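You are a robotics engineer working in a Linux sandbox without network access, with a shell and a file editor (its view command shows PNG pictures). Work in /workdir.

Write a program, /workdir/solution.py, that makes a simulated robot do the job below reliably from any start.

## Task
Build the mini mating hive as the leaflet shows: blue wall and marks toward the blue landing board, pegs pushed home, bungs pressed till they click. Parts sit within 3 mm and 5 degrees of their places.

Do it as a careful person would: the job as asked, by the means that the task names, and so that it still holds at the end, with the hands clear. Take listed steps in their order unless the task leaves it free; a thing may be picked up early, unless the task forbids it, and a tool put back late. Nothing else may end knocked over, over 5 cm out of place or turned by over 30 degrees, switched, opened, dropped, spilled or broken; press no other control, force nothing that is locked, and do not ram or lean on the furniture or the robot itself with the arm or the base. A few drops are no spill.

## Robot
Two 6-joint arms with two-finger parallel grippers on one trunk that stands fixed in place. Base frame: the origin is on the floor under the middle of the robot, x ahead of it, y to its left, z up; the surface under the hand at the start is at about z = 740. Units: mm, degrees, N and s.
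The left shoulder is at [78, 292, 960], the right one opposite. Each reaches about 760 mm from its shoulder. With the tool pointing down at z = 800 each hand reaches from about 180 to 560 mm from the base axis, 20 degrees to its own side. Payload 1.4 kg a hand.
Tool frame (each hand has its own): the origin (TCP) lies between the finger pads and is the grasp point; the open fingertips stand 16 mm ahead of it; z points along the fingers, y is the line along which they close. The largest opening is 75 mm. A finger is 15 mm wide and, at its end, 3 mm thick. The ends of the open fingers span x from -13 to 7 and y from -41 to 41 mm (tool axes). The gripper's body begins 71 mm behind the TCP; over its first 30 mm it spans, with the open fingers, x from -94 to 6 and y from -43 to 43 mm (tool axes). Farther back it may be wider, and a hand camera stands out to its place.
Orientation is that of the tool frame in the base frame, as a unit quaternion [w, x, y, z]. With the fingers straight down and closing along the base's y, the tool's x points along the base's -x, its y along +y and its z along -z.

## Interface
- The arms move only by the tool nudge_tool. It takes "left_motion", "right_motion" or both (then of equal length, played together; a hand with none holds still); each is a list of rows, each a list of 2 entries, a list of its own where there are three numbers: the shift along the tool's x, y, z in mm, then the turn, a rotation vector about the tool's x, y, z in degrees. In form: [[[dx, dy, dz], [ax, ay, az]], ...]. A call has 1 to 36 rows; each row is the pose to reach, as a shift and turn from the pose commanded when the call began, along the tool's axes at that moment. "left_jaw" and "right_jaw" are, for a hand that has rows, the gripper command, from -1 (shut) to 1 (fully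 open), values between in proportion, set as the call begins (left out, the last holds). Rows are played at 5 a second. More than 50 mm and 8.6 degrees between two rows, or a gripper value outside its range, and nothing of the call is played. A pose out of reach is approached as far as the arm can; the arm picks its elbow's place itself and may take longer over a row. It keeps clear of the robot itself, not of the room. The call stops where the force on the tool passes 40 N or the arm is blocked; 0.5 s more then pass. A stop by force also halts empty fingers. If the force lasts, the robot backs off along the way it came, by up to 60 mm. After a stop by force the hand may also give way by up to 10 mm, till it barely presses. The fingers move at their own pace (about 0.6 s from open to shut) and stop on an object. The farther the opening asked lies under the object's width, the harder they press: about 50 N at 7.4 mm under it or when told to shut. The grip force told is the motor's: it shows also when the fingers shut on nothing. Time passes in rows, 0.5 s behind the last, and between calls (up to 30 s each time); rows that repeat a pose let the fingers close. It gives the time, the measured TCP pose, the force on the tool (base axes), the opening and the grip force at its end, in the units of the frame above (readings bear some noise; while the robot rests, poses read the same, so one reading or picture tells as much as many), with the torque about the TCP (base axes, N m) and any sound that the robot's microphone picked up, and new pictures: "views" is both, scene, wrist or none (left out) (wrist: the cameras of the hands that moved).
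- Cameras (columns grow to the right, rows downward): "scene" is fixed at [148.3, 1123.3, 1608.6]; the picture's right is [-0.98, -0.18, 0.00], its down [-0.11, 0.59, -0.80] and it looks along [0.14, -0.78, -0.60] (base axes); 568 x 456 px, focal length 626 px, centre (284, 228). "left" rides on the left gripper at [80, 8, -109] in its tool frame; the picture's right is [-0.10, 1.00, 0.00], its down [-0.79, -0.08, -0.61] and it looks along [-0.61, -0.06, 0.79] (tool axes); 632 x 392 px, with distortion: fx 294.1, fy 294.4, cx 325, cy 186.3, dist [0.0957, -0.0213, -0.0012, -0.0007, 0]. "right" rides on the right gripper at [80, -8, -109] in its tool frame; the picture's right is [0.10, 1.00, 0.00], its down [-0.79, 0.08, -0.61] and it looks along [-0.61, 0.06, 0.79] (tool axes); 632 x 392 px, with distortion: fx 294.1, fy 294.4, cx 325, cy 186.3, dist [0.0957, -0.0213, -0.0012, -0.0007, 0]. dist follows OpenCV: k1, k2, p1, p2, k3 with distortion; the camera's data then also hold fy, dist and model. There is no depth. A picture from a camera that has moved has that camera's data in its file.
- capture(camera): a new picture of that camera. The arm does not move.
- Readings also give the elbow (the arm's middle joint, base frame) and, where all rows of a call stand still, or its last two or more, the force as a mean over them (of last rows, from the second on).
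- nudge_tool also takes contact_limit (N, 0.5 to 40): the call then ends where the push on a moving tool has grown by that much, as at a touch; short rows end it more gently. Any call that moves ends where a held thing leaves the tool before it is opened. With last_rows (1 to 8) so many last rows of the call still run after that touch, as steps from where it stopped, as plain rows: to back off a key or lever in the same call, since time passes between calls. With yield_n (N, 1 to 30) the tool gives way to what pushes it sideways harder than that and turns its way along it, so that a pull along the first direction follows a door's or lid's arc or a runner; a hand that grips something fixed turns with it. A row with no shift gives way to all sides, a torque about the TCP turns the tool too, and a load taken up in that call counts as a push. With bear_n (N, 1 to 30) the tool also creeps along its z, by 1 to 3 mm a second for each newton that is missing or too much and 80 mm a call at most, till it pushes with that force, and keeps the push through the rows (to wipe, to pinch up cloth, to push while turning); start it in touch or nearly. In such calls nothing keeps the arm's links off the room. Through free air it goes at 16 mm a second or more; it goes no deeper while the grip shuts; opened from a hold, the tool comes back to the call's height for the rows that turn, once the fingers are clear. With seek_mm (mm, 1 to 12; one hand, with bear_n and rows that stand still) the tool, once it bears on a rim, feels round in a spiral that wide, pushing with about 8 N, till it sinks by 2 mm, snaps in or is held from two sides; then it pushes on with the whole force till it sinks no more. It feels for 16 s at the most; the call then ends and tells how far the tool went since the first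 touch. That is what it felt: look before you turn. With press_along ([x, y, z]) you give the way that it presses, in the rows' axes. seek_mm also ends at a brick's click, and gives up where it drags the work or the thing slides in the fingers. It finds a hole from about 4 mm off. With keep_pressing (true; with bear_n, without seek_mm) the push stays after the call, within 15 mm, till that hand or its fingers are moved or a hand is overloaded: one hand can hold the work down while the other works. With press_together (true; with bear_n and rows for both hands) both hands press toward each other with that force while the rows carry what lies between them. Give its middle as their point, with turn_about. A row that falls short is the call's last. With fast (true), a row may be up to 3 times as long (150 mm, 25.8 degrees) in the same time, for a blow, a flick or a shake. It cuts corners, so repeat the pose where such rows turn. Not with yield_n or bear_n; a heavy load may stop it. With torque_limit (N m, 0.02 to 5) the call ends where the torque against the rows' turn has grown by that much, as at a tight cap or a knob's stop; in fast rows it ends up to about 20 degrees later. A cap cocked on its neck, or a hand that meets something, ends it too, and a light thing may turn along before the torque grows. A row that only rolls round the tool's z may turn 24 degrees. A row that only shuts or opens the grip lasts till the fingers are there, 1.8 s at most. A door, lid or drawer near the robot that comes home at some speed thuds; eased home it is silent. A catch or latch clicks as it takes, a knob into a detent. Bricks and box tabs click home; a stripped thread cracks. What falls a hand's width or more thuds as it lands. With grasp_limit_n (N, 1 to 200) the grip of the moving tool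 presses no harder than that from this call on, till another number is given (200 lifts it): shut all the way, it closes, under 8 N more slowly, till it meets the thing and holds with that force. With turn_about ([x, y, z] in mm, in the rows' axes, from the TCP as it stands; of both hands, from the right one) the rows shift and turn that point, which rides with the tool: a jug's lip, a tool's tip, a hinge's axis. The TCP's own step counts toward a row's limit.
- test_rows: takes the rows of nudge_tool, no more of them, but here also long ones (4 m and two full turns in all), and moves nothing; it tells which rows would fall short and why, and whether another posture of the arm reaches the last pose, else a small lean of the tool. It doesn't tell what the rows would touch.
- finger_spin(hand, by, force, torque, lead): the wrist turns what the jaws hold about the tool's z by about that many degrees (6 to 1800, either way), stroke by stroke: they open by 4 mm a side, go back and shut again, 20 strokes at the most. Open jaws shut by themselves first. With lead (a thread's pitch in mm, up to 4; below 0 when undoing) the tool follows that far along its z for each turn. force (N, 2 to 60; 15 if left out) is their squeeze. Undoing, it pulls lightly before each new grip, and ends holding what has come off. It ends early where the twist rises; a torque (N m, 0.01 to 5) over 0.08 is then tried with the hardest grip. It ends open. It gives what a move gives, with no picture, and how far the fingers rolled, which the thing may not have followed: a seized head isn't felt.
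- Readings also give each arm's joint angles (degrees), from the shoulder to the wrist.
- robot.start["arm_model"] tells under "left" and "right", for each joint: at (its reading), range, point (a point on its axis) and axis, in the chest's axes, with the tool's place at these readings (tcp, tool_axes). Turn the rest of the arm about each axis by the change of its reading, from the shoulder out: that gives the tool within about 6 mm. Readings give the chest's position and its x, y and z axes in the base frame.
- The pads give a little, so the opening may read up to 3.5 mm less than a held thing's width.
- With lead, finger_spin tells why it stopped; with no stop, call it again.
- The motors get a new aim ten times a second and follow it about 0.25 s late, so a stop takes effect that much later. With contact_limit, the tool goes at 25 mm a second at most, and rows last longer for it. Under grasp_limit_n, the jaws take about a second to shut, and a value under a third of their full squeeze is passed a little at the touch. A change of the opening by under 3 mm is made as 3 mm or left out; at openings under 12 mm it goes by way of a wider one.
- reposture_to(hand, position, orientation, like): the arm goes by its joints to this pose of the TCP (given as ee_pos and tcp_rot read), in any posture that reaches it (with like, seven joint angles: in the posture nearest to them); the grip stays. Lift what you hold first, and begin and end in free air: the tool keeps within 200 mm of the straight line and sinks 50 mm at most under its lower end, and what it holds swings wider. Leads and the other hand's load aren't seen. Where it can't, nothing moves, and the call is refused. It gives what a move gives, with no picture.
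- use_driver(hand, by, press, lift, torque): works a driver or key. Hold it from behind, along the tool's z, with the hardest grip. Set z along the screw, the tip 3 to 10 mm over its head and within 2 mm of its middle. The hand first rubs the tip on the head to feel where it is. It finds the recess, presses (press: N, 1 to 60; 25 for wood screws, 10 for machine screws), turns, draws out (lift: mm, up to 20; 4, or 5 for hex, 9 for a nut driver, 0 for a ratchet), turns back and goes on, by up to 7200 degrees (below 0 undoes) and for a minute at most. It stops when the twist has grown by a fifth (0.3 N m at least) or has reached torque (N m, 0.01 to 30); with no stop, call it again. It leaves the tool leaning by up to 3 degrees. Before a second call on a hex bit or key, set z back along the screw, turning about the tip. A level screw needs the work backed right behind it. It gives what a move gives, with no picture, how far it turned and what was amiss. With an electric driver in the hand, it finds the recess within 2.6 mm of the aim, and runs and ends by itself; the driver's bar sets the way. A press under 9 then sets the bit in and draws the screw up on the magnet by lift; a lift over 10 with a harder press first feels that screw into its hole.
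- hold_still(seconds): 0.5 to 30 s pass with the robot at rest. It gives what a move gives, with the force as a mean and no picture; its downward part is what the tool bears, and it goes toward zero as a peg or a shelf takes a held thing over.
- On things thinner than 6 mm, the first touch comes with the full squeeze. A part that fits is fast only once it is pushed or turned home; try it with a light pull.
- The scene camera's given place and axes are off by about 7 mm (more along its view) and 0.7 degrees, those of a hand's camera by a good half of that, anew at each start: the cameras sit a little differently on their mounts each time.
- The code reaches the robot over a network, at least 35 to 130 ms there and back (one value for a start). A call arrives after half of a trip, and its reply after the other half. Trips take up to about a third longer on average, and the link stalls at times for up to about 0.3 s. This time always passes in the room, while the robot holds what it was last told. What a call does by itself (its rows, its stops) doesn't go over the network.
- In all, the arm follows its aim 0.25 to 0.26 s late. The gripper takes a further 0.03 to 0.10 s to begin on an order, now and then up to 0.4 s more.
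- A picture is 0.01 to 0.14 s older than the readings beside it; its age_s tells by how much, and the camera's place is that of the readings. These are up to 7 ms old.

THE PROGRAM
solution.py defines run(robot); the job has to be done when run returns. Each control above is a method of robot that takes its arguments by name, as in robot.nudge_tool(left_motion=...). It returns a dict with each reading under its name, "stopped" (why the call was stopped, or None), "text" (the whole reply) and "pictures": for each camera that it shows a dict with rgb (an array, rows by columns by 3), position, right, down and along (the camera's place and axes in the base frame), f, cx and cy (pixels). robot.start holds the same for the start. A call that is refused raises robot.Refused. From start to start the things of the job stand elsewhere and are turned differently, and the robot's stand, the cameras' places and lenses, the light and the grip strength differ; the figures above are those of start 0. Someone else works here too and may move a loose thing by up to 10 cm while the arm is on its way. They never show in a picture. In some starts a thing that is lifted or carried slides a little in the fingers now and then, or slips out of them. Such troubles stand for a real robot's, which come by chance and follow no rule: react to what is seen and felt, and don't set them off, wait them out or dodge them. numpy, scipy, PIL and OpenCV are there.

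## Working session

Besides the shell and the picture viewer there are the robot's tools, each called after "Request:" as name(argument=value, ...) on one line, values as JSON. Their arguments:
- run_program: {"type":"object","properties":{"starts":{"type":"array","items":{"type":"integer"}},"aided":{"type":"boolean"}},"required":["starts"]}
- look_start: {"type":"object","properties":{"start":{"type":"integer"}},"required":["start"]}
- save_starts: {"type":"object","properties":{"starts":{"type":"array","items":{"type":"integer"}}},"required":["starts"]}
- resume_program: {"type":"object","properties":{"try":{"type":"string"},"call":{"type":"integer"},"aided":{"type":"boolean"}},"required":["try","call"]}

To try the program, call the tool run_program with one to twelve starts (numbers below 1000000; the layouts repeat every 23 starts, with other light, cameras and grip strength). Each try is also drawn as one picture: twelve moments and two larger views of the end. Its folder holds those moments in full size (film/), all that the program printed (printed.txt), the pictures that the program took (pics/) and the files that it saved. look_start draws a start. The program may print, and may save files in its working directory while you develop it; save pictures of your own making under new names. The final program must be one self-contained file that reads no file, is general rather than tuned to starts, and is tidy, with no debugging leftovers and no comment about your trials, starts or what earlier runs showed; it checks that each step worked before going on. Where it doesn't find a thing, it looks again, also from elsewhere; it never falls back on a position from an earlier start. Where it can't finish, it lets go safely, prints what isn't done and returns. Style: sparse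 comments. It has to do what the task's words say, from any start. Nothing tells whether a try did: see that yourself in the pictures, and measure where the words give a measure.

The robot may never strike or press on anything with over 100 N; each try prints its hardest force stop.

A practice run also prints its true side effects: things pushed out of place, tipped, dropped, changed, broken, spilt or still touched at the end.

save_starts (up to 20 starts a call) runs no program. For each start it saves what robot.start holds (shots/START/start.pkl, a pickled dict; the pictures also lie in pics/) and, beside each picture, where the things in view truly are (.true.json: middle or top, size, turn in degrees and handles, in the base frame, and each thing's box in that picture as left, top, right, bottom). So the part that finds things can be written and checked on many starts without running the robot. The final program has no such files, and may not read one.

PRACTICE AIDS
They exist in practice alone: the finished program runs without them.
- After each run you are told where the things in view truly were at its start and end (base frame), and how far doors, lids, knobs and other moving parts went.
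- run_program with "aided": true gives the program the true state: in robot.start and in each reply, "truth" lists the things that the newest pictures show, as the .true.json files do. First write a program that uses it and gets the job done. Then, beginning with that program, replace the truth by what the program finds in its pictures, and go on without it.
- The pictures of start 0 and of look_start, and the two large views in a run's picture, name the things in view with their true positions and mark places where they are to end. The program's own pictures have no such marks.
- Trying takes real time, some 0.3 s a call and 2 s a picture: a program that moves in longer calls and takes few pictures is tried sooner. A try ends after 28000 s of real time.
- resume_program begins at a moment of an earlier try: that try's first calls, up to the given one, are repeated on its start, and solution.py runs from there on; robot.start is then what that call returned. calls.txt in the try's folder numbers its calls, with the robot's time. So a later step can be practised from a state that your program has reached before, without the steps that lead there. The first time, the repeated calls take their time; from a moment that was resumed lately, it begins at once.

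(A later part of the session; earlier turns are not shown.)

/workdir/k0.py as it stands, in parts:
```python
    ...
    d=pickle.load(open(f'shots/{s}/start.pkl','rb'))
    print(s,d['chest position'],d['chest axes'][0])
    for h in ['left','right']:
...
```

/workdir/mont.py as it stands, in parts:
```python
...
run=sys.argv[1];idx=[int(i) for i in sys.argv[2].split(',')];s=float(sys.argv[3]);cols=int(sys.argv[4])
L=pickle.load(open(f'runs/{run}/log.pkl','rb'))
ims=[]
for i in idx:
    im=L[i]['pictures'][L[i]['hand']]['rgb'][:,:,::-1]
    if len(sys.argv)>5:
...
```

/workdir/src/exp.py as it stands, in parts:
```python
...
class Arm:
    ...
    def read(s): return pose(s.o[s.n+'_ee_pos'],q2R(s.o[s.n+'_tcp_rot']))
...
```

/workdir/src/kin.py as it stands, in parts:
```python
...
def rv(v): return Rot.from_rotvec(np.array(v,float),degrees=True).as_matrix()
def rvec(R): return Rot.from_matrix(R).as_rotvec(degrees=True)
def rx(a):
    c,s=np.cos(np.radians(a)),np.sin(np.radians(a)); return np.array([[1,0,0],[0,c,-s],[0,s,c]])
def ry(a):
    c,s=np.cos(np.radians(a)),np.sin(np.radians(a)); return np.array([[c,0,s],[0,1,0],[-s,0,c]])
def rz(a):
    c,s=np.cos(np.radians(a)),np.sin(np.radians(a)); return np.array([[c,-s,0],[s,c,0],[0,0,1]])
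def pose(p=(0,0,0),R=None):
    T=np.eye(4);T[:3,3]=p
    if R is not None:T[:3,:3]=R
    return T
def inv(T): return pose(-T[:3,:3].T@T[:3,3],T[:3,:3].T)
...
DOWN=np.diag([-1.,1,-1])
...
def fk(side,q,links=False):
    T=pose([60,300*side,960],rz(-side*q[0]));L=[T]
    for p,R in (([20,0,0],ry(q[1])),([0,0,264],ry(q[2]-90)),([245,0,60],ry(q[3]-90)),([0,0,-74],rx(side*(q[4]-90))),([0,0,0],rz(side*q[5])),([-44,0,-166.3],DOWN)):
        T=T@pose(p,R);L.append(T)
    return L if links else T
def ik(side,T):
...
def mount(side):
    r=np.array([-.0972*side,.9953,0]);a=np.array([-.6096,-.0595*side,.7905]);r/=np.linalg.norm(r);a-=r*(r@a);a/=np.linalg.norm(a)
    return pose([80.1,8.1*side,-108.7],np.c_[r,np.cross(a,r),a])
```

View /workdir/v/a.png

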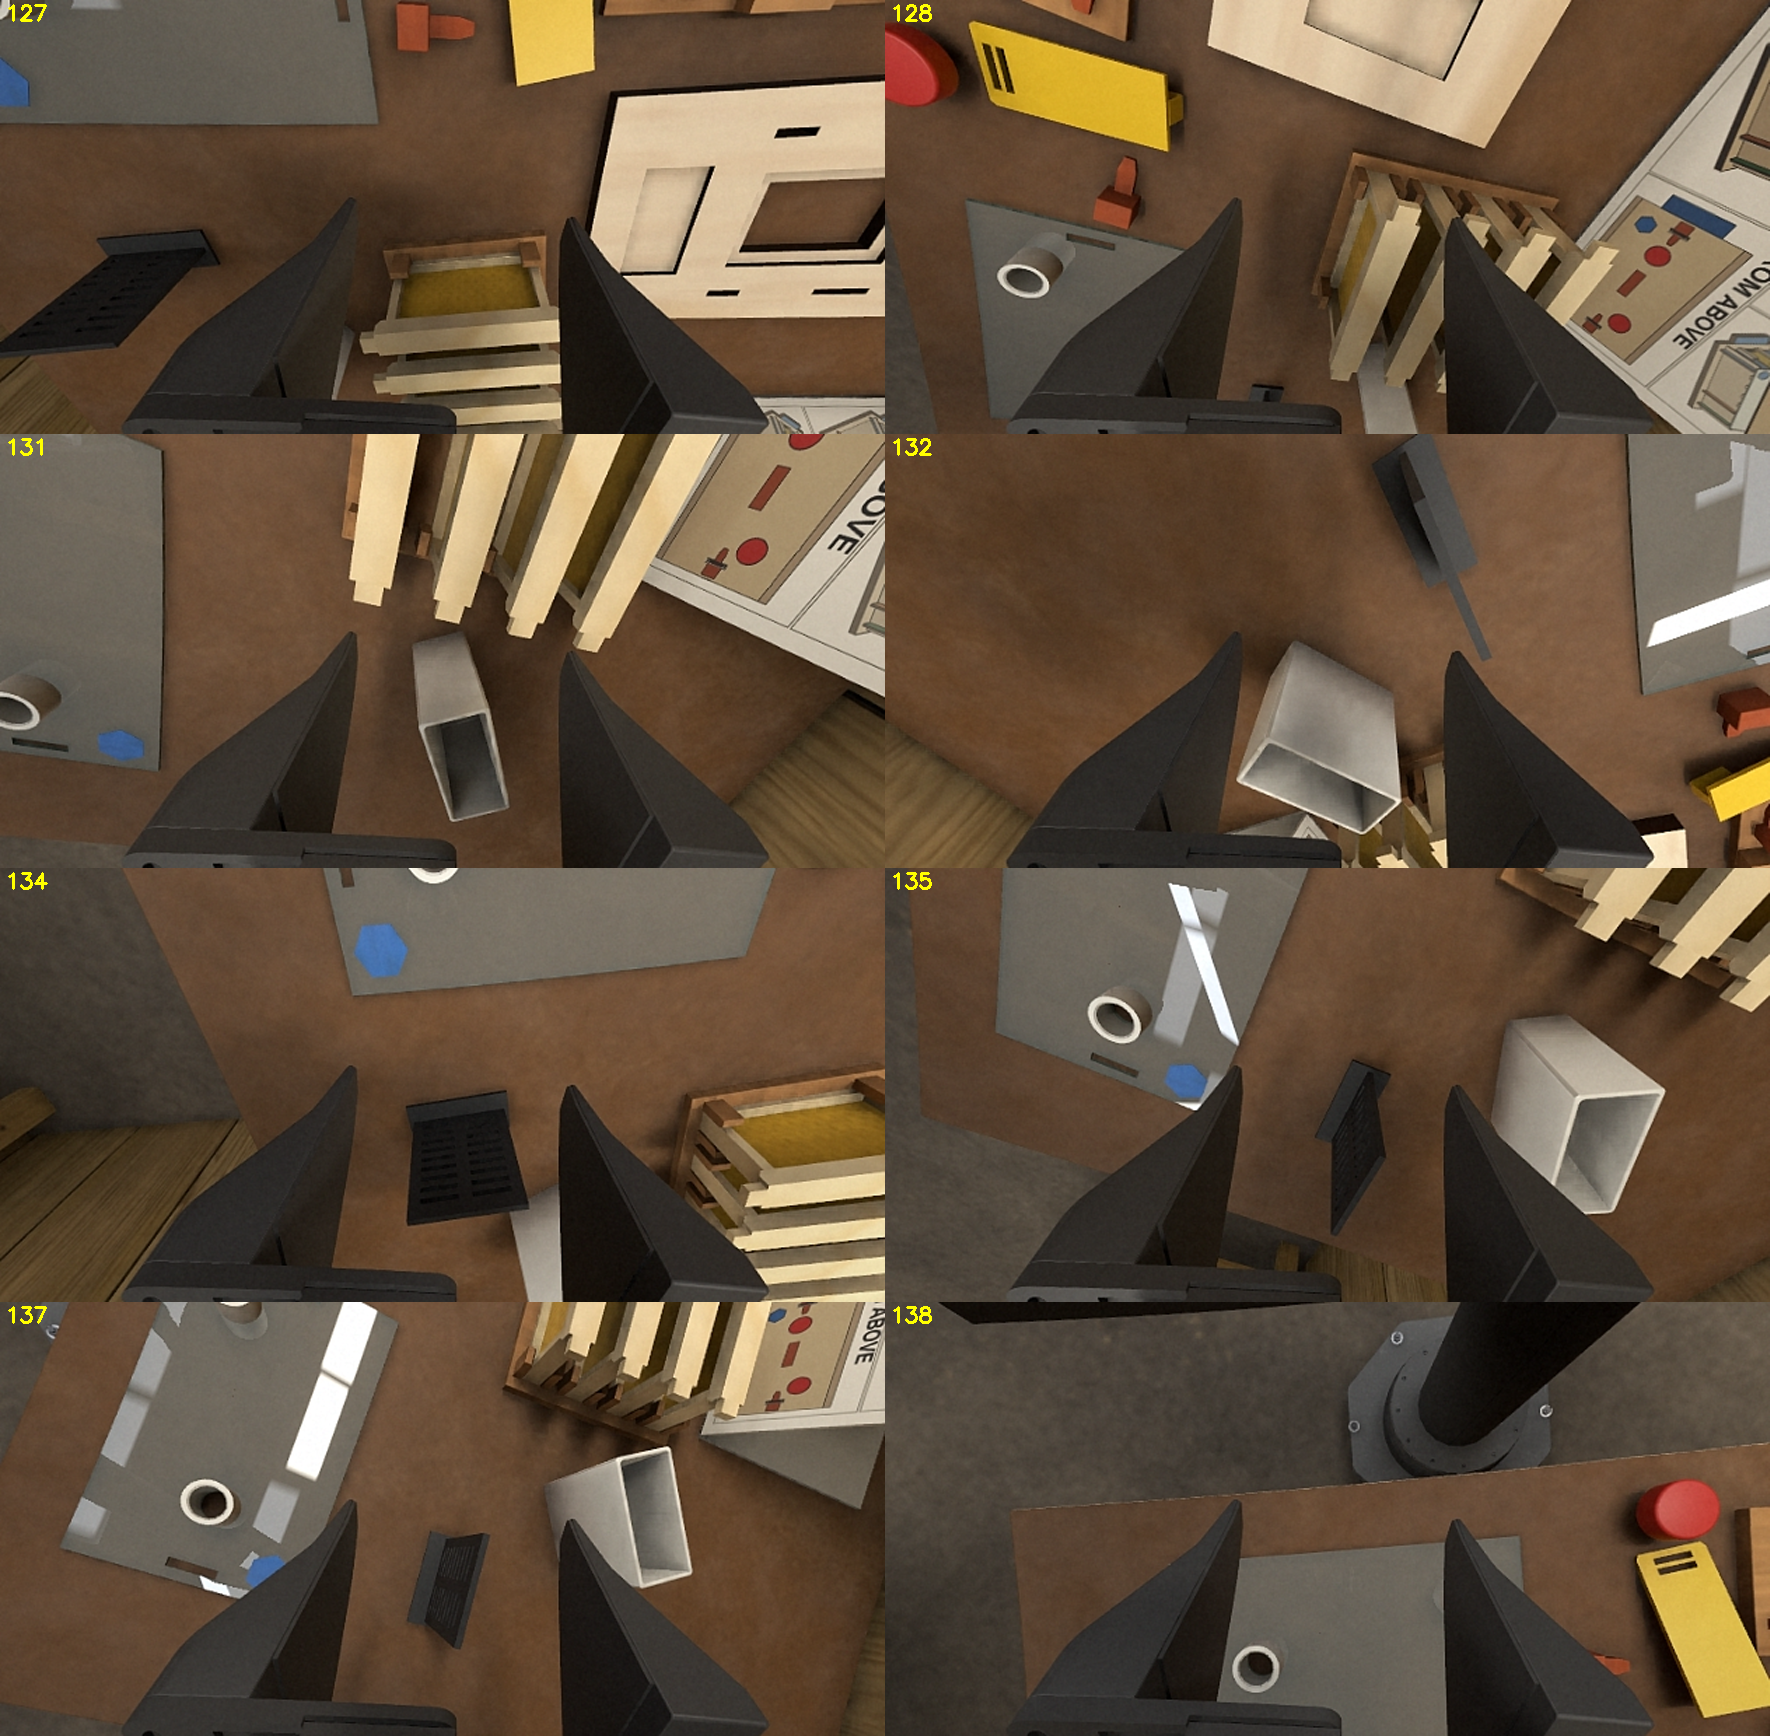

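```bash
cd /workdir; cat > src/vis0.py <<'E'
import cv2
def unit(v): v=np.asarray(v,float); return v/np.linalg.norm(v)
def apply(T,P): return np.asarray(P)@T[:3,:3].T+T[:3,3]
def twist(x): return pose(x[:3],rv(x[3:]))
def untwist(T): return np.r_[T[:3,3],rvec(T[:3,:3])]
def rect(x0,x1,y0,y1): return [(x0,y0),(x1,y0),(x1,y1),(x0,y1)]
def ring(x,y,r,n=20,a0=0): return [(x+r*np.cos(a),y+r*np.sin(a)) for a in np.radians(a0)+np.arange(n)*2*np.pi/n]
AXES={'z':[0,1,2],'y':[0,2,1],'x':[2,0,1]}
class Shape:
    def __init__(s): s.V=[];s.faces=[];s.edges=[];s.boxes=[]
    def _loop(s,pts,h,axis):
        i=len(s.V);s.V+=[np.array([a,b,h],float)[AXES[axis]] for a,b in pts];return list(range(i,len(s.V)))
    def _face(s,loops,n,colour,lift=0): s.faces.append((loops,n,colour,lift));return len(s.faces)-1
    def prism(s,axis,h0,h1,outline,cap,side=None,holes=(),top=None):
        side=side or cap;up=np.array([0,0,1.])[AXES[axis]];lo=[];hi=[]
        f0=s._face(lo,-up,cap);f1=s._face(hi,up,cap)
        for k,pts in enumerate([outline,*holes]):
            a=s._loop(pts,h0,axis);b=s._loop(top if top and not k else pts,h1,axis);lo.append(a);hi.append(b);P=np.array(pts,float);n=len(P)
            out=np.sign(np.sum(P[:,0]*np.roll(P[:,1],-1)-P[:,1]*np.roll(P[:,0],-1)))*(-1 if k else 1);fs=[]
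            for i in range(n):
                j=(i+1)%n;d=P[j]-P[i];N=unit(np.cross(s.V[a[j]]-s.V[a[i]],s.V[b[i]]-s.V[a[i]]))
                N*=np.sign(N@np.array([d[1],-d[0],0])[AXES[axis]])*out
                fs.append(s._face([[a[i],a[j],b[j],b[i]]],N,side));s.edges+=[(a[i],a[j],f0,fs[i]),(b[i],b[j],f1,fs[i])]
            s.edges+=[(a[i],b[i],fs[i-1],fs[i]) for i in range(n)]
        return s
    def box(s,x0,x1,y0,y1,z0,z1,cap,side=None): return s.prism('z',z0,z1,rect(x0,x1,y0,y1),cap,side)
    def decal(s,axis,h,sign,pts,colour):
        a=s._loop(pts,h,axis);f=s._face([a],sign*np.array([0,0,1.])[AXES[axis]],colour,.2);s.edges+=[(a[i-1],a[i],f,f) for i in range(len(a))];return s
    def done(s):
        s.V=np.array(s.V);s.E=np.array(s.edges);s.N=np.array([f[1] for f in s.faces]);s.C=np.array([f[2] for f in s.faces],float)
        s.first=np.array([f[0][0][0] for f in s.faces]);s.lift=np.array([f[3] for f in s.faces])
        s.smooth=((s.N[s.E[:,2]]*s.N[s.E[:,3]]).sum(1)>.9)&(s.E[:,2]!=s.E[:,3]);return s
TABLE=(128,82,55)
class View:
    def __init__(s,pic):
        h,w=pic['rgb'].shape[:2];s.w,s.h=w,h;s.f=pic['f'];s.c=np.array([pic['cx'],pic['cy']])
        K=np.array([[s.f,0,s.c[0]],[0,pic.get('fy',s.f),s.c[1]],[0,0,1]]);K2=K.copy();K2[1,1]=s.f
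        mx,my=cv2.initUndistortRectifyMap(K,np.array(pic.get('dist',[0.]*5),float),None,K2,(w,h),cv2.CV_32FC1)
        s.rgb=cv2.remap(pic['rgb'],mx,my,cv2.INTER_CUBIC,borderMode=cv2.BORDER_REPLICATE);s.valid=(mx>1)&(mx<w-2)&(my>1)&(my<h-2)
        U,_,Vt=np.linalg.svd(np.c_[pic['right'],pic['down'],pic['along']]);s.T=pose(pic['position'],U@Vt)
        s.feat=features(cv2.GaussianBlur(s.rgb.astype(np.float32),(0,0),.6))
    def px(s,P): return P[...,:2]/P[...,2:]*s.f+s.c
    def ray(s,uv): uv=np.asarray(uv,float);return np.concatenate([(uv-s.c)/s.f,np.ones(uv.shape[:-1]+(1,))],-1)
    def render(s,items):
        W=np.zeros((s.h,s.w),np.float32);I=np.full((s.h,s.w),-1,np.int32);base=0
        xs=((np.arange(s.w)-s.c[0])/s.f).astype(np.float32);ys=((np.arange(s.h)-s.c[1])/s.f).astype(np.float32)[:,None]
        for sh,T in items:
            P=apply(T,sh.V);N=sh.N@T[:3,:3].T;D=(N*P[sh.first]).sum(1)+sh.lift;near=P[:,2]<12
            uv=np.clip(P[:,:2]/np.maximum(P[:,2:],12)*s.f+s.c,-9000,9000);fix=np.round(uv*16).astype(np.int32)
            if not near.all() and (uv.max(0)>0).all() and (uv.min(0)<(s.w,s.h)).all():
              for k in np.flatnonzero(D<-.3):
                loops=sh.faces[k][0];o=fix[loops[0]];x0,y0=o.min(0)//16;x1,y1=o.max(0)//16+2
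                x0,y0,x1,y1=max(x0,0),max(y0,0),min(x1,s.w),min(y1,s.h)
                if x1<=x0 or y1<=y0 or near[loops[0]].any():continue
                m=np.zeros((y1-y0,x1-x0),np.uint8);cv2.fillPoly(m,[fix[l]-(16*x0,16*y0) for l in loops],1,shift=4)
                a,b,c=(N[k]/D[k]).tolist();w=np.minimum(a*xs[x0:x1]+(b*ys[y0:y1]+c),np.float32(1/(P[loops[0],2].min()-.5)));Wr=W[y0:y1,x0:x1];m=m.view(bool)&(w>Wr)
                Wr[m]=w[m];I[y0:y1,x0:x1][m]=base+k
            base+=len(sh.faces)
        return W,I
    def samples(s,items,want,step=4.,up=None):
        W,I=s.render(items);up=s.T[2,:3] if up is None else up
        N=np.vstack([sh.N@T[:3,:3].T for sh,T in items]+[up]);C=np.vstack([sh.C for sh,T in items]+[TABLE])
        shade=C*(.74+.26*(N@up))[:,None];F=features(shade.astype(np.float32));out={};base=np.cumsum([0]+[len(sh.faces) for sh,T in items])
        for k in want:
            sh,T=items[k];P=apply(T,sh.V);Nk=N[base[k]:base[k+1]];front=(Nk*P[sh.first]).sum(1)<0;E=sh.E
            fa,fb=front[E[:,2]],front[E[:,3]];ok=np.where(sh.smooth,fa^fb,fa|fb)&(P[E[:,0],2]>12)&(P[E[:,1],2]>12);e=np.flatnonzero(ok)
            d=s.px(P[E[e,1]])-s.px(P[E[e,0]]);ln=np.linalg.norm(d,axis=1)+1e-9;n=np.where(ln>2,np.clip(np.round(ln/step),1,200),0).astype(int)
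            j=np.repeat(np.arange(len(e)),n);t=(np.arange(len(j))-np.repeat(np.cumsum(n)-n,n)+.5)/n[j];e=e[j];nr=(d/ln[:,None])[j][:,::-1]*[1,-1]
            X=sh.V[E[e,0]]*(1-t[:,None])+sh.V[E[e,1]]*t[:,None];Q=apply(T,X);uv=s.px(Q)
            ok=((uv>4)&(uv<(s.w-5,s.h-5))).all(1);e,t,nr,X,Q,uv=[a[ok] for a in (e,t,nr,X,Q,uv)]
            side=[np.round(uv+g*1.7*nr).astype(int) for g in (-1,1)];ids=[I[p[:,1],p[:,0]] for p in side];ws=[W[p[:,1],p[:,0]] for p in side]
            ok=s.valid[side[0][:,1],side[0][:,0]]&s.valid[side[1][:,1],side[1][:,0]];own=np.zeros(len(e),bool);D=np.r_[np.concatenate([(N[base[i]:base[i+1]]*apply(Ti,si.V[si.first])).sum(1) for i,(si,Ti) in enumerate(items)]),-1e9]
            for i in ids:
                mine=(i==base[k]+E[e,2])|(i==base[k]+E[e,3]);height=(N[i]*Q).sum(1)-D[i];own|=mine|((np.abs(height)<1.5)&(i>=base[k])&(i<base[k+1]));ok&=mine|(height>-.6)
            step_=F[ids[1]]-F[ids[0]];same=(C[ids[0]]==C[ids[1]]).all(1);par=(N[ids[0]]*N[ids[1]]).sum(1)>.9
            ok&=own&~(same&par)
            out[k]=dict(X=X[ok],uv=uv[ok],n=nr[ok],step=step_[ok],same=same[ok],e=e[ok],t=t[ok],bg=((ids[0]<0)|(ids[1]<0))[ok],F0=F[ids[0]][ok],F1=F[ids[1]][ok])
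        return out,shade[I]
    def profiles(s,S,R):
        o=np.arange(-R-1,R+1.01,.5);tn=S['n'][:,::-1]*[1,-1];p=0
        for a in (-1.2,0,1.2):
            m=((S['uv']+a*tn)[:,None]+o[None,:,None]*S['n'][:,None]).astype(np.float32);p=p+cv2.remap(s.feat,m[...,0],m[...,1],cv2.INTER_LINEAR,borderMode=cv2.BORDER_REPLICATE)/3
        g=p[:,4:]-p[:,:-4];st=S['step'];mag=np.linalg.norm(st,axis=1,keepdims=True);e=st/(mag+1e-6)
        signed=np.maximum((g*e[:,None]).sum(2),0);anyw=np.linalg.norm(g,axis=2)
        return np.where((S['same']|(mag[:,0]<.25))[:,None],.6*anyw,signed),o[2:-2]
def features(rgb):
    t=rgb.sum(-1,keepdims=True);k=t+45
    return np.concatenate([np.sqrt(t/765+.01)*2.2,(rgb[...,:1]-rgb[...,1:2])/k*3,(rgb[...,1:2]-rgb[...,2:])/k*3],-1).astype(np.float32)
def peaks(g,o,centre,sig):
    pk=np.zeros(g.shape,bool);pk[:,1:-1]=(g[:,1:-1]>=g[:,:-2])&(g[:,1:-1]>g[:,2:])&(g[:,1:-1]>.05)
    sc=pk*g/(g+.25)*np.exp(-.5*((o-centre[:,None])/sig)**2);i=np.clip(sc.argmax(1),1,len(o)-2);r=np.arange(len(g));a,b,c=g[r,i-1],g[r,i],g[r,i+1]
    return o[i]+.25*np.clip((a-c)/np.minimum(a-2*b+c,-1e-6),-1,1),np.where(sc[r,i]>.01,b/(b+.25),0)
def jac(v,T,S):
    Q=apply(T,S['X']);z=Q[:,2:];n=S['n'];G=np.c_[n/z,-(n*Q[:,:2]).sum(1,keepdims=True)/z**2]*v.f@T[:3,:3]
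    return np.c_[G,np.cross(S['X'],G)*np.pi/180],G
def overlay(v,items,scale=2,col=(0,255,0)):
    im=cv2.resize(v.rgb,None,fx=scale,fy=scale,interpolation=cv2.INTER_CUBIC);S,_=v.samples(items,range(len(items)),step=3)
    for s in S.values():
        for p in s['uv']: cv2.circle(im,tuple(np.round(((p+.5)*scale-.5)*16).astype(int)),8,col,-1,cv2.LINE_AA,4)
    return im[:,:,::-1]
E
cat > dev.py <<'E'
import sys,pickle,json
exec(open('src/kin.py').read());exec(open('src/vis0.py').read())
np.set_printoptions(precision=2,suppress=True,linewidth=200)
_L={}
def log(run):
    if run not in _L:_L[run]=pickle.load(open(f'runs/{run}/log.pkl','rb'))
    return _L[run]
def view(run,i,h=None):
    o=log(run)[i];return View(o['pictures'][h or o['hand']])
def truth(start):
    T={}
    for t in json.load(open(f'shots/{start%23}/pics/000_scene.true.json'))['things']:T.setdefault(t['name'],[]).append(t)
    return T
def fit1(v,sh,T,others=(),Rs=(20,10,5,3,2),sig=(20,20,20,6,6,6)):
    T0=T;Pi=np.diag(1/np.array(sig,float)**2)
    for R in Rs:
        S=v.samples([(sh,T)]+list(others),[0],up=T[:3,2])[0][0]
        if len(S['X'])<8:return T,0,9
        g,o=v.profiles(S,R);J,_=jac(v,T,S);x=np.zeros(6);x0=untwist(inv(T0)@T)
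        for s in (R*.7,R*.5,R*.35):
            d,w=peaks(g,o,J@x,max(s,1));
            for _ in range(3):
                r=d-J@x;ww=w/(1+(r/max(s*.5,.5))**2)/max(s*.5,.5)**2/5;x=np.linalg.solve(J.T*ww@J+Pi,J.T@(ww*d)-Pi@x0)
        T=T@twist(x)
    r=d-J@x;inl=(abs(r)<1)&(w>0)
    return T,inl.mean(),r[inl].std()
def rectify(v,T,axis,h,a0,a1,b0,b1,s=4):
    A,B=np.meshgrid(np.arange(a0*s,a1*s+1)/s,np.arange(b1*s,b0*s-1,-1)/s);P=np.stack([A,B,A*0+h],-1)[...,AXES[axis]]
    uv=v.px(apply(T,P)).astype(np.float32);return cv2.remap(v.rgb,uv[...,0],uv[...,1],cv2.INTER_CUBIC)
def grid(im,a0,a1,b0,b1,s=4,st=10):
    im=im.copy();ov=im.copy()
    for a in range(int(np.ceil(a0/st))*st,int(a1)+1,st):
        x=int((a-a0)*s);cv2.line(ov,(x,0),(x,im.shape[0]),(0,255,255),1)
        if a%(2*st)==0 or s*st>45:cv2.putText(im,str(a),(x-10,12),0,.42,(255,255,0),1,cv2.LINE_AA)
    for b in range(int(np.ceil(b0/st))*st,int(b1)+1,st):
        y=int((b1-b)*s);cv2.line(ov,(0,y),(im.shape[1],y),(0,255,255),1)
        if b%(2*st)==0 or s*st>45:cv2.putText(im,str(b),(0,y+4),0,.42,(255,255,0),1,cv2.LINE_AA)
    return cv2.addWeighted(im,.78,ov,.22,0)
def show(ims,cols=1,f='v/a.png',rgb=False):
    h=max(i.shape[0] for i in ims);w=max(i.shape[1] for i in ims);ims=[cv2.copyMakeBorder(np.ascontiguousarray(i),0,h-i.shape[0],0,w-i.shape[1],0) for i in ims]
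    while len(ims)%cols:ims.append(ims[0]*0)
    im=np.vstack([np.hstack(ims[r:r+cols]) for r in range(0,len(ims),cols)]);cv2.imwrite(f,im[:,:,::-1] if rgb else im)
PLY=(228,200,170);BURN=(45,30,22);BLUE=(60,120,200)
E
cat > m1.py <<'E'
exec(open('dev.py').read())
fl=Shape().box(-125,125,-85,85,0,15,PLY,BURN).box(-150,-125,-40,40,0,10,BLUE,BURN).done()
t=truth(1)['hive floor'][0];W=pose([*t['centre'][:2],740],rz(t['yaw']))@pose([12.5,0,0])
ims=[];r=[]
for i in (1,2,3,4,5):
    v=view('005_start1',i);T,f,s=fit1(v,fl,inv(v.T)@W,Rs=(40,25,15,8,4,2));print(i,f,s,untwist(inv(v.T)@W@inv(T)))
    ims.append(overlay(v,[(fl,T)],1));r.append(rectify(v,T,'z',15,-160,135,-95,95))
show([grid(np.median(r,0).astype(np.uint8),-160,135,-95,95)],rgb=True)
E
python3 m1.py
```

```text
1 0.8178694158075601 0.25523341442091674 [-1.3   0.46 -1.73 -0.31  1.14  4.87]
2 0.8352272727272727 0.0721568516535702 [  0.81 -11.13   0.39  -2.87  -0.06   4.8 ]
3 0.7050847457627119 0.26809940665266074 [-2.39 -0.28 -1.56 -0.35  1.26  4.81]
4 0.7675675675675676 0.12163024423518663 [-6.6  33.94 16.86  3.75 -0.01  3.65]
5 0.7407407407407407 0.12237085220407866 [ 3.11 -9.92 -0.56 -3.74 -0.82  3.58]
```

View /workdir/v/a.png

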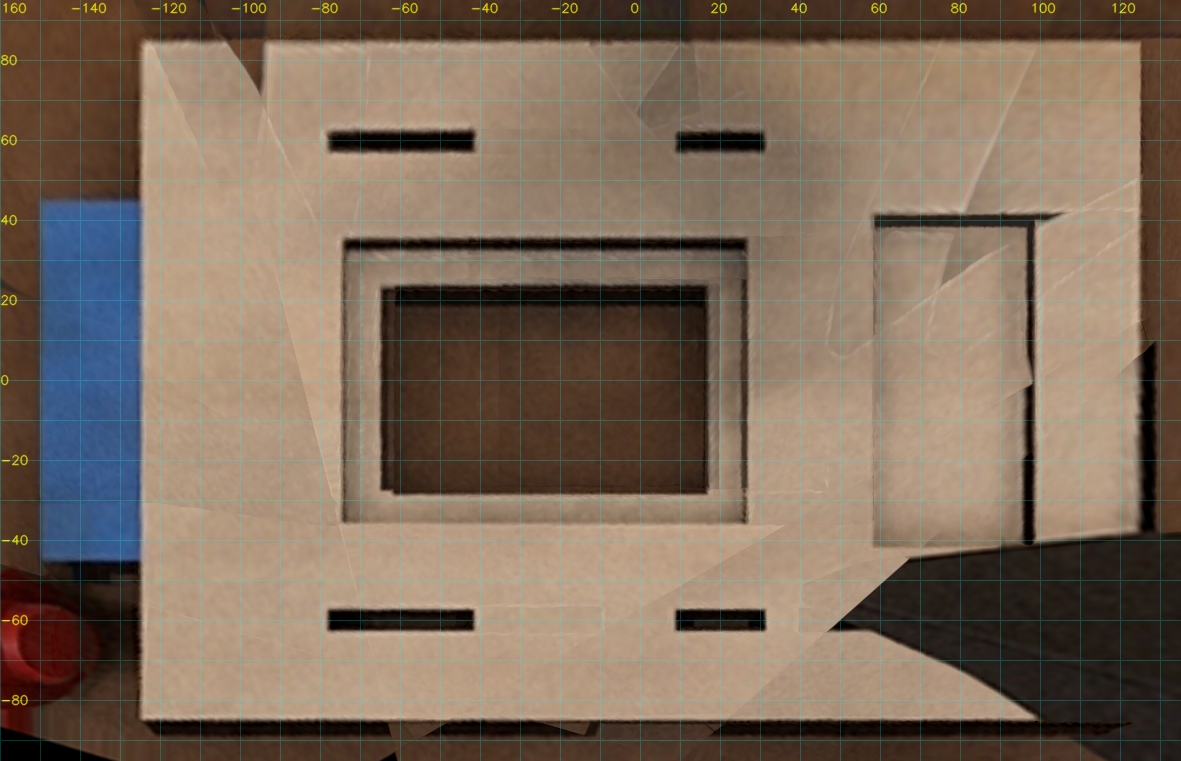

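```bash
cd /workdir; cat >> dev.py <<'E'
def shapefit(build,p0,obs,fixed=(),Rs=(4,3,2,2),psig=3.,tsig=(20,20,20,6,6,6),verbose=True):
    """obs: list of dict(v=View,T=cam<-model,others=[(shape,T rel. to model)])"""
    p=dict(p0);keys=[k for k in p if k not in fixed];n=len(keys);Pi=np.diag(1/np.array(tsig,float)**2)
    for ob in obs: ob.setdefault('T0',ob['T'])
    for R in Rs:
        sh=build(**p);dV=np.stack([(build(**{**p,k:p[k]+.01}).V-sh.V)/.01 for k in keys],-1);data=[]
        for ob in obs:
            v,T=ob['v'],ob['T'];S=v.samples([(sh,T)]+[(s,T@t) for s,t in ob.get('others',())]+ob.get('cam',[]),[0],step=3,up=ob.get('up',T[:3,2]))[0][0]
            if len(S['X'])<8:continue
            g,o=v.profiles(S,R);J,G=jac(v,T,S);E=sh.E[S['e']];t=S['t'][:,None,None]
            data.append([ob,g,o,J,np.einsum('ni,nik->nk',G,dV[E[:,0]]*(1-t)+dV[E[:,1]]*t),np.zeros(6),untwist(inv(ob['T0'])@T)])
        y=np.zeros(n);y0=np.array([p[k]-p0[k] for k in keys])
        for s in (R*.7,R*.5,R*.35,R*.35):
            H=np.eye(n)/psig**2;b=-y0/psig**2;back=[];res=[]
            for D in data:
                ob,g,o,J,K,x,x0=D;pr=J@x+K@y;d,w=peaks(g,o,pr,max(s,1));r=d-pr;c=max(s*.5,.4);ww=w/(1+(r/c)**2)/c**2/5
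                A=np.linalg.inv(J.T*ww@J+Pi);B=J.T*ww@K;e=J.T@(ww*d)-Pi@x0;H+=K.T*ww@K-B.T@A@B;b+=K.T@(ww*d)-B.T@A@e;back.append((A,B,e));ob['inl']=((abs(r)<.8)&(w>0)).mean()
            y=np.linalg.solve(H,b)
            for D,(A,B,e) in zip(data,back):D[5]=A@(e-B@y)
        for D in data:D[0]['T']=D[0]['T']@twist(D[5])
        for k,d in zip(keys,y):p[k]+=d
    sd=np.sqrt(np.diag(np.linalg.inv(H)))
    if verbose:print(' '.join(f'{k}={p[k]:.2f}'+(f'(±{s:.1f})' if s>.1 else '') for k,s in zip(keys,sd)));print('inl',np.array([ob.get('inl',0) for ob in obs]))
    return p
E
cat > m2.py <<'E'
exec(open('dev.py').read())
def floor(L=125,Wd=85,H=15,a0=-78.3,a1=-41.7,b0=9.5,b1=31.5,y0=57.2,y1=62.8,r0=-74.5,r1=27.3,ry=35.6,rz=10,o0=-64.5,o1=17,oy=26,p0=58.7,p1=98.7,py=41.7,pz=10,bx=-150,by=45,bz=12,z0=0):
    s=Shape();slots=[rect(x0,x1,g*y0,g*y1) for x0,x1 in((a0,a1),(b0,b1)) for g in(1,-1)]
    s.prism('z',rz,H,rect(-L,L,-Wd,Wd),PLY,BURN,slots+[rect(r0,r1,-ry,ry),rect(p0,p1,-py,py)])
    s.prism('z',z0,rz,rect(-L,L,-Wd,Wd),PLY,BURN,slots+[rect(o0,o1,-oy,oy)])
    s.box(bx,-L,-by,by,z0,bz,BLUE,BURN)
    return s.done()
import inspect
def defaults(f): return {k:v.default for k,v in inspect.signature(f).parameters.items()}
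if __name__=='__main__':
  obs=[];fl=floor()
  for st in (15,21,35,36):
    t=truth(st)['hive floor'][0];W=pose([*t['centre'][:2],740],rz(t['yaw']))@pose([12.5,0,0]);run=f'006_start{st}'
    for i,o in enumerate(log(run)[:127]):
        if not o['pictures']:continue
        v=view(run,i);T,f,s=fit1(v,fl,inv(v.T)@W,Rs=(40,25,15,8,4,2))
        print(st,i,o['hand'][0],round(f,2),untwist(inv(v.T)@W@inv(T)).round(1),end='\n' if len(obs)%2 else ' | ')
        obs.append(dict(v=v,T=T,f=f,run=run,i=i,W=W))
  obs=[o for o in obs if o['f']>.5]
  shapefit(floor,defaults(floor),obs,fixed=('Wd','H','pz'))
  pickle.dump([{k:x for k,x in o.items() if k!='v'} for o in obs],open('pnp.pkl','wb'))
E
time python3 m2.py | tail -22
```

```text
35 66 r 0.89 [-4.2 -0.6  1.7  2.4  0.6 -0. ] | 35 67 r 0.92 [-5.   2.4  6.2  1.9 -2.  -1.7]
35 68 r 0.88 [-2.8  1.6  3.2  2.5 -0.6 -0.6] | 35 69 r 0.92 [-1.9 -0.4 12.1 -0.7 -2.1 -2.5]
35 70 r 0.91 [-0.5 -0.9 12.1 -0.7 -2.6 -2.1] | 35 71 r 0.84 [ 2.2  0.8 10.  -0.8 -2.5 -1.3]
35 72 r 0.94 [-7.3 -1.5  7.6  1.6 -1.4 -2.6] | 35 73 r 0.91 [-5.4 -2.8  9.5 -0.2 -0.8 -3.2]
35 74 r 0.89 [-0.6 -4.8 14.1 -2.6 -1.7 -2. ] | 35 75 r 0.85 [ 0.5  0.1 14.2 -1.9 -1.8 -1.5]
35 76 r 0.93 [-8.7 -1.9  6.2  1.8 -1.1 -2.5] | 35 77 r 0.83 [-1.6 -1.2  5.5  1.4  2.2  0. ]
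36 2 l 0.96 [-7.2  1.6  0.3 -0.1  3.5  2.8] | 36 3 l 0.9 [ 3.6 -0.3 14.4 -2.4  1.2  5.3]
36 4 l 0.88 [ 6.2  7.7 -9.9  4.9 -1.4 -0. ] | 36 5 l 0.95 [-2.1  5.4  4.3  0.3  3.2  3.9]
36 6 l 0.91 [ 6.4 -1.5 -8.5  4.2 -3.3 -1.5] | 36 7 l 0.89 [-12.4  -5.3  -3.5  -1.8   3.3   1.8]
36 8 l 0.94 [ 8.9  5.5 -0.   3.8  0.9  4.3] | 36 9 l 0.84 [9.6 6.1 0.1 3.8 2.1 4.2]
36 10 l 0.91 [-8.4  2.9  2.1 -0.2  3.8  3.8] | 36 11 l 0.94 [ 0.5  9.9 -5.9  5.4  1.1  0.6]
36 12 l 0.88 [-9.4  6.7 -1.6  0.3  3.6  2.7] | 36 13 l 0.91 [ 3.3 12.3 -8.2  4.4  1.6  0.6]
36 66 r 0.71 [-10.8   9.4   1.5   2.6  -2.8  -3. ] | 36 67 r 0.82 [-12.8   5.1   6.5   1.5  -2.1  -4. ]
36 68 r 0.86 [-19.   -0.3  -9.7   4.5   1.7  -0.5] | 36 69 r 0.8 [ 4.8  3.3  3.2 -1.5 -3.5 -1.3]
36 70 r 0.85 [ 0.7  9.9  5.3  0.2 -4.2 -1.9] | 36 71 r 0.9 [ 2.   5.6  5.4 -0.1 -3.8 -2.4]
36 72 r 0.82 [-13.9   7.9  -2.8   4.1  -0.5  -1.6] | 36 73 r 0.92 [ 5.5  4.3  5.3 -0.7 -4.  -2.6]
36 74 r 0.83 [-5.9  9.3  2.5  2.1 -2.4 -2.6] | 36 75 r 0.74 [ 2.6  2.3  7.  -1.9 -3.6 -2. ]
36 76 r 0.76 [ 4.4  4.3  7.6 -1.9 -3.9 -2.4] | 36 77 r 0.86 [ -4.1  -5.9 -10.6   1.4   2.5   2.8]
L=124.82 a0=-77.53(±0.1) a1=-41.87(±0.1) b0=9.11(±0.1) b1=30.80(±0.1) y0=57.50 y1=61.93 r0=-74.29 r1=26.61 ry=35.58 rz=9.83 o0=-65.19 o1=17.50 oy=26.40 p0=58.07 p1=98.30 py=41.54 bx=-149.94 by=45.56 bz=15.04 z0=1.29
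inl [0.93 0.97 0.99 0.97 0.98 0.99 0.95 0.94 0.97 0.98 0.86 0.91 0.84 0.98 0.97 0.95 0.95 0.93 0.94 0.9  0.93 0.95 0.94 0.91 0.91 0.83 0.94 0.88 0.83 0.91 0.85 0.91 0.84 0.95 0.87 0.84 0.94 0.94 0.92
 0.92 0.93 0.95 0.83 0.9  0.92 0.8  0.9  0.98 0.97 0.91 0.98 0.96 0.95 0.9  0.9  0.91 0.93 0.93 0.91 0.93 0.97 0.9  0.99 0.97 0.87 0.96 0.99 0.93 0.88 0.97 0.78 0.99 0.92 0.9  1.   0.94 0.94 0.97
 0.86 0.97 0.95 0.92 0.93 0.84 0.93 0.9  0.85 0.88 0.96 0.92 0.96 0.98 0.87 0.89 0.95]
real	0m9.700s
user	0m9.552s
sys	0m0.637s
```

```bash
cd /workdir; python3 - <<'E'
s=open('src/vis0.py').read()
s=s.replace("s.feat=features(cv2.GaussianBlur(s.rgb.astype(np.float32),(0,0),.6))","s.feat=cv2.GaussianBlur(255*(s.rgb.astype(np.float32)/255)**GAMMA,(0,0),.6)")
s=s.replace("g=p[:,4:]-p[:,:-4];st=","raw=np.linalg.norm(p[:,4:]-p[:,:-4],axis=2);p=features(255*(p/255)**(1/GAMMA));g=p[:,4:]-p[:,:-4];st=")
s=s.replace("return np.where((S['same']|(mag[:,0]<.25))[:,None],.6*anyw,signed),o[2:-2]","return (np.where((S['same']|(mag[:,0]<.25))[:,None],.6*anyw,signed),raw),o[2:-2]")
s=s.replace("pk=np.zeros(g.shape,bool);pk[:,1:-1]=(g[:,1:-1]>=g[:,:-2])&(g[:,1:-1]>g[:,2:])&(g[:,1:-1]>.05)","g,raw=g;pk=np.zeros(g.shape,bool);pk[:,1:-1]=(raw[:,1:-1]>=raw[:,:-2])&(raw[:,1:-1]>raw[:,2:])&(g[:,1:-1]>.05)")
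s=s.replace("a,b,c=g[r,i-1],g[r,i],g[r,i+1]","a,b,c=raw[r,i-1],raw[r,i],raw[r,i+1]").replace("b/(b+.25),0)","g[r,i]/(g[r,i]+.25),0)")
s=s.replace("TABLE=","GAMMA=1.\nTABLE=")
open('src/vis0.py','w').write(s)
E
cat > m3.py <<'E'
__name__='x';exec(open('m2.py').read())
P=pickle.load(open('pnp.pkl','rb'))
for GAMMA in (1.,1.5,2.2):
  out=[]
  for run in sorted(set(o['run'] for o in P)):
    for lo,hi in((0,60),(60,127)):
        obs=[dict(o,v=view(run,o['i'])) for o in P if o['run']==run and lo<=o['i']<hi]
        p=shapefit(floor,defaults(floor),obs,fixed=('Wd','H','pz'),verbose=False);out.append([p['y1']-p['y0'],p['a1']-p['a0'],p['b1']-p['b0'],p['L'],(p['y1']+p['y0'])/2])
  print(GAMMA);print(np.array(out).T)
E
python3 m3.py
```

```text
1.0
[[  4.9    5.14   5.16   4.98   5.17   5.15   5.19   4.57]
 [ 36.14  36.41  36.32  36.19  36.33  36.43  36.39  35.86]
 [ 22.12  22.46  22.47  22.23  22.35  22.34  22.38  21.79]
 [124.8  124.89 124.91 124.84 124.87 124.92 124.83 124.79]
 [ 59.83  59.89  59.92  59.84  59.91  59.89  59.92  59.74]]
1.5
[[  5.27   5.39   5.4    5.32   5.41   5.4    5.4    5.08]
 [ 36.46  36.64  36.59  36.58  36.57  36.6   36.59  36.32]
 [ 22.48  22.64  22.7   22.52  22.57  22.55  22.59  22.27]
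 [124.83 124.88 124.94 124.86 124.89 124.92 124.84 124.86]
 [ 59.92  59.94  59.96  59.91  59.95  59.94  59.96  59.86]]
2.2
[[  5.63   5.6    5.61   5.64   5.62   5.61   5.6    5.59]
 [ 36.8   36.85  36.81  36.82  36.81  36.76  36.78  36.84]
 [ 22.77  22.83  22.89  22.79  22.77  22.74  22.75  22.75]
 [124.83 124.87 124.96 124.86 124.92 124.9  124.87 124.94]
 [ 60.01  59.98  60.01  59.98  60.01  60.    60.    59.99]]
```

```bash
cd /workdir; sed -i 's/^GAMMA=1\./GAMMA=2.2/' src/vis0.py; python3 m2.py | tail -5 | head -1; cat > m4.py <<'E'
exec(open('dev.py').read())
from scipy.optimize import least_squares
P=pickle.load(open('pnp.pkl','rb'))
def torques(side,q):
    L=fk(side,q,True);ax=[-side*L[0][:3,2],L[1][:3,1],L[2][:3,1],L[3][:3,1],side*L[4][:3,0],side*L[5][:3,2]]
    ms=[(1,[0,0,132],1.2),(2,[130,0,55],1.0),(3,[10,0,-50],.4),(4,[0,0,-20],.4),(5,[0,0,-75],.65)]
    return np.array([sum(m*np.cross(apply(L[k],c)-L[j][:3,3],[0,0,-9.81e-3])@ax[j] for k,c,m in ms if k>=j) for j in range(6)])
for run in sorted(set(o['run'] for o in P)):
    D=[]
    for o in P:
        if o['run']!=run:continue
        l=log(run)[o['i']];h=l['hand'];sd=1 if h=='left' else -1;p=l['pictures'][h]
        U,_,Vt=np.linalg.svd(np.c_[p['right'],p['down'],p['along']]);q=ik(sd,pose(p['position'],U@Vt)@inv(mount(sd)))
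        D.append((sd,q,torques(sd,q),np.sign(ik(sd,l['cmd'])-q),o['T'],o['W']))
    for mode in ('off','grav','grav+bl'):
        def res(x,raw=False):
            r=[]
            for sd,q,tq,sg,T,W in D:
                a=x[3:27] if sd==1 else x[27:51]
                C=fk(sd,q+a[:6]+(a[6:12]*tq if mode!='off' else 0)+(a[12:18]*sg if 'bl' in mode else 0))@mount(sd)@twist(a[18:24])
                r.append(untwist(inv(C)@W@twist([x[0],x[1],0,0,0,x[2]])@inv(T)))
            r=np.array(r)
            if raw:return r
            return np.r_[(r/[1,1,1,.25,.25,.25]).ravel(),x/np.r_[.3,.3,.3,np.tile(np.r_[[3]*6,[2]*6,[.5]*6,3,3,3,.4,.4,.4],2)]]
        x=least_squares(res,np.zeros(51)).x;print(run,mode,res(x,1).std(0))
        if mode=='grav+bl':
            for a in (x[3:27],x[27:]):print('   off',a[:6],'k',a[6:12],'bl',a[12:18],'m',a[18:])
print(np.array([d[2] for d in D])[:6])
E
python3 m4.py
```

```text
36 76 r 0.77 [ 2.7  3.9  5.7 -2.  -3.5 -2.2] | 36 77 r 0.89 [ -7.2  -5.7 -11.6   1.4   2.9   3.2]
006_start15 off [1.51 1.7  0.85 0.13 0.19 0.16]
006_start15 grav [1.46 1.47 0.64 0.14 0.2  0.17]
006_start15 grav+bl [1.02 1.19 0.64 0.11 0.16 0.13]
   off [-0.76 -2.51  6.36 -4.31 -2.31  0.09] k [-0.    0.13 -0.5   0.74 -0.3   0.  ] bl [-0.09 -0.44 -0.52 -0.26 -0.04 -0.18] m [-0.58  4.19 -4.66 -0.52  0.17  0.16]
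   off [-0.88 -0.52  2.72  0.47 -0.86  1.91] k [-0.    0.05 -0.35  0.3   0.26 -0.  ] bl [-0.06 -0.13  0.02 -0.   -0.05 -0.09] m [-0.83  0.78 -1.46 -0.24 -0.17 -0.04]
006_start21 off [3.1  3.4  2.39 0.18 0.28 0.2 ]
006_start21 grav [2.81 2.68 2.24 0.28 0.31 0.23]
006_start21 grav+bl [2.62 2.45 1.97 0.25 0.24 0.25]
   off [-0.76  3.16 -8.09  5.22  1.49  3.7 ] k [-0.   -0.12  0.88 -1.77 -0.64 -0.  ] bl [-0.17  0.32  0.58  0.13 -0.05 -0.14] m [ 5.57 -3.29  9.03 -0.2   0.38 -0.05]
   off [ 1.9  -4.75  9.71 -5.74  2.22  2.18] k [ 0.    0.16 -1.    1.51  0.03  0.  ] bl [-0.19 -0.14 -0.1  -0.03 -0.   -0.37] m [ 0.28 -0.5  -7.05 -0.36 -0.07 -0.01]
006_start35 off [1.08 1.1  0.79 0.14 0.2  0.15]
006_start35 grav [1.01 0.96 0.75 0.12 0.18 0.15]
006_start35 grav+bl [0.68 0.73 0.43 0.09 0.15 0.1 ]
   off [ 0.3  -0.22  0.23 -0.09  0.57 -1.78] k [ 0.    0.01 -0.1   0.61 -0.4   0.  ] bl [-0.14 -0.05 -0.07 -0.07 -0.01 -0.12] m [-1.04  4.02 -0.43 -0.19 -0.14 -0.01]
   off [-0.2   1.84 -3.17  2.13  1.07 -0.48] k [-0.   -0.04  0.41  0.25 -1.48  0.  ] bl [-0.19 -0.04 -0.07 -0.01 -0.18  0.01] m [ 0.26  1.41  3.51 -0.31 -0.16 -0.15]
006_start36 off [2.48 3.21 2.2  0.17 0.3  0.32]
006_start36 grav [2.3  2.55 1.86 0.21 0.29 0.35]
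006_start36 grav+bl [2.19 2.26 1.74 0.19 0.33 0.23]
   off [ -0.4    3.62 -13.24   6.54   1.95  -1.45] k [ 0.   -0.11  1.7  -0.84 -1.13 -0.  ] bl [-0.21  0.29  0.5   0.16 -0.24 -0.12] m [-2.34 -3.62  0.57  0.07 -0.04  0.11]
   off [-1.2   2.73 -9.15  5.39  0.31 -1.7 ] k [-0.   -0.06  1.21 -1.39 -0.16 -0.  ] bl [-0.1   0.17  0.36 -0.04 -0.03 -0.13] m [-2.27 -2.97 -3.05 -0.7  -0.17 -0.05]
[[ 0.    8.09  5.04  0.08  0.18 -0.  ]
 [ 0.    7.33  5.23  0.27 -0.22  0.  ]
 [ 0.    8.6   5.11  0.16  0.   -0.  ]
 [ 0.    8.29  5.09  0.13  0.    0.  ]
 [ 0.    6.43  5.46  0.57  0.03  0.  ]
 [ 0.    7.36  4.7  -0.26  0.27  0.  ]]
```

```bash
cd /workdir; cat > m5.py <<'E'
exec(open('m4.py').read().split('for run in')[0])
def fkg(side,q,G):
    T=pose([60,300*side,960])@twist(G[0])@pose(R=rz(-side*q[0]))
    for k,(p,R) in enumerate((([20,0,0],ry(q[1])),([0,0,264],ry(q[2]-90)),([245,0,60],ry(q[3]-90)),([0,0,-74],rx(side*(q[4]-90))),([0,0,0],rz(side*q[5])))):
        T=T@pose(p)@twist(G[k+1])@pose(R=R)
    return T@pose([-44,0,-166.3],DOWN)
Q0=np.array([20,25,80,70,85,0.])
def data(run,side):
    D=[]
    for o in P:
        if o['run']!=run:continue
        l=log(run)[o['i']];h=l['hand'];sd=1 if h=='left' else -1;p=l['pictures'][h]
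        if sd!=side:continue
        U,_,Vt=np.linalg.svd(np.c_[p['right'],p['down'],p['along']]);q=ik(sd,pose(p['position'],U@Vt)@inv(mount(sd)))
        D.append((sd,q,torques(sd,q),np.sign(ik(sd,l['cmd'])-q),o['T'],o['W']))
    return D
def model(x,d):
    sd,q,tq,sg,T,W=d
    dq=x[:6]+x[6:12]*tq+x[12:18]*sg+x[27:33]*np.sin(np.radians(q-Q0))+x[33:39]*(1-np.cos(np.radians(q-Q0)))+x[75:81]*np.sin(2*np.radians(q-Q0))+x[81:87]*(1-np.cos(2*np.radians(q-Q0)))
    return untwist(inv(fkg(sd,q+dq,x[39:75].reshape(6,6))@mount(sd)@twist(x[18:24]))@W@twist([x[24],x[25],0,0,0,x[26]])@inv(T))
e=1e-4
def prior(gain=e,cos=e,lin=e,ang=e,k=1,bl=.2,h2=e): return np.r_[[3]*6,[k]*6,[bl]*6,3,3,3,.4,.4,.4,.3,.3,.3,[gain]*6,[cos]*6,np.tile([lin]*3+[ang]*3,6),[h2]*12]
A=[]
for run in sorted(set(o['run'] for o in P)):
    for side in(1,-1):
        D=data(run,side);x=np.zeros(87)
        for it in range(2):
            r=np.concatenate([model(x,d) for d in D]);J=np.array([np.concatenate([model(x+1e-3*u,d) for d in D])-r for u in np.eye(87)]).T/1e-3;r=r-J@x
            w=np.tile([1,1,1,4,4,4],len(D));x=np.linalg.solve(J.T*w**2@J+np.diag(1/prior(gain=3,lin=1,ang=.3)**2),-J.T@(w**2*r))
        A.append((r,J,w))
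pickle.dump(A,open('A.pkl','wb'))
for nm,kw in dict(base={},gain=dict(gain=3),gaincos=dict(gain=3,cos=3),h2=dict(gain=3,cos=3,h2=1),lin=dict(lin=3),ang=dict(ang=1),geo=dict(lin=3,ang=1),all=dict(gain=3,cos=3,lin=3,ang=1)).items():
    R=[];X=[]
    for r,J,w in A:
        x=np.linalg.solve(J.T*w**2@J*4+np.diag(1/prior(**kw)**2),-J.T@(w**2*r)*4);R.append((r+J@x).reshape(-1,6));X.append(x)
    print(nm,np.vstack(R).std(0))
    if nm=='gaincos':print(np.array(X)[:,np.r_[:12,27:39]].round(1));print(np.array(X)[:,12:24])
E
python3 m5.py
```

```text
base [1.35 1.3  1.05 0.15 0.2  0.15]
gain [1.04 0.91 0.96 0.18 0.19 0.19]
gaincos [0.99 0.89 0.93 0.18 0.18 0.19]
[[ -0.7  -2.    9.4  -4.3  -2.3   0.2   0.    0.1  -1.1   0.1  -0.    0.    0.4  -0.8  -1.7  -1.7   0.5  -0.2  -1.9  -1.    0.9  -1.5  -0.9   0.1]
 [ -1.5   1.4   2.4   0.3  -0.8   2.2   0.   -0.2  -0.3   0.7  -0.    0.    2.8   1.4  -0.2  -0.1  -0.4   0.   -4.1  -0.5  -0.1  -0.5   1.2   0. ]
 [ -0.4   2.   -6.9   5.5   1.6   3.6   0.    0.    0.6  -2.   -0.1   0.   -0.4   0.3   1.5   0.3  -0.2   0.   -0.8   0.6  -0.3   3.3   0.8   0. ]
 [  0.5  -7.8   4.6  -5.7   2.    1.7   0.    0.6  -0.2  -1.2   0.    0.    2.6  -6.   -3.2  -2.2  -0.1  -0.8  -0.   -1.4   1.3   3.5   2.9   0.1]
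 [  0.3  -0.7  -1.6   0.2   0.6  -1.7   0.    0.1   0.2  -0.3  -0.    0.    0.5  -0.6  -0.5  -1.8   0.3  -0.1  -0.5  -1.6   0.2  -1.8  -0.   -0. ]
 [ -0.2   0.8  -2.3   2.2   1.1  -0.5   0.    0.    0.3   0.9  -0.2   0.    0.3   0.4   1.3   1.6   0.8  -0.2  -1.1   0.8   0.3   0.2  -1.3   0.1]
 [ -0.4   4.  -12.    6.7   2.   -0.3   0.   -0.1   1.3   0.2  -0.1   0.   -0.4   2.3   3.    2.2   0.7  -0.   -1.1   1.6  -1.4  -5.   -0.9  -0.3]
 [ -0.7   6.1  -7.6   4.8   0.6  -0.8   0.   -0.5   1.    0.7   0.    0.   -1.5   3.8   1.8   3.6   0.3   0.2   0.6  -0.   -0.6  -3.7  -3.3   0.3]]
[[ -0.07  -0.29  -0.23  -0.2   -0.06  -0.07  -0.75   3.64  -4.81  -0.5    0.15   0.14]
 [ -0.08  -0.12   0.03  -0.01  -0.04  -0.13  -1.37   0.33  -1.37  -0.17  -0.24  -0.07]
 [ -0.15   0.19   0.34   0.17  -0.07  -0.22   5.6   -4.21   9.76  -0.21   0.31  -0.11]
 [ -0.19   0.01   0.03   0.08  -0.02  -0.01  -1.16   0.1  -12.55  -0.2   -0.14  -0.  ]
 [ -0.18  -0.05  -0.03  -0.    -0.01  -0.07  -1.01   3.81   0.08  -0.2   -0.15  -0.03]
 [ -0.18  -0.08  -0.15  -0.12  -0.2    0.02   0.28   0.98   3.95  -0.34  -0.12  -0.12]
 [ -0.19  -0.06   0.17  -0.17  -0.24  -0.16  -3.08  -3.93  -0.16   0.17  -0.19   0.01]
 [ -0.05   0.04   0.09  -0.07  -0.06  -0.2   -1.78  -1.21  -4.49  -0.75   0.02   0.09]]
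h2 [0.95 0.88 0.88 0.18 0.17 0.18]
lin [0.38 0.49 0.38 0.09 0.13 0.1 ]
ang [0.64 0.72 0.66 0.1  0.12 0.1 ]
geo [0.32 0.39 0.28 0.05 0.08 0.07]
all [0.28 0.35 0.23 0.05 0.06 0.06]
```

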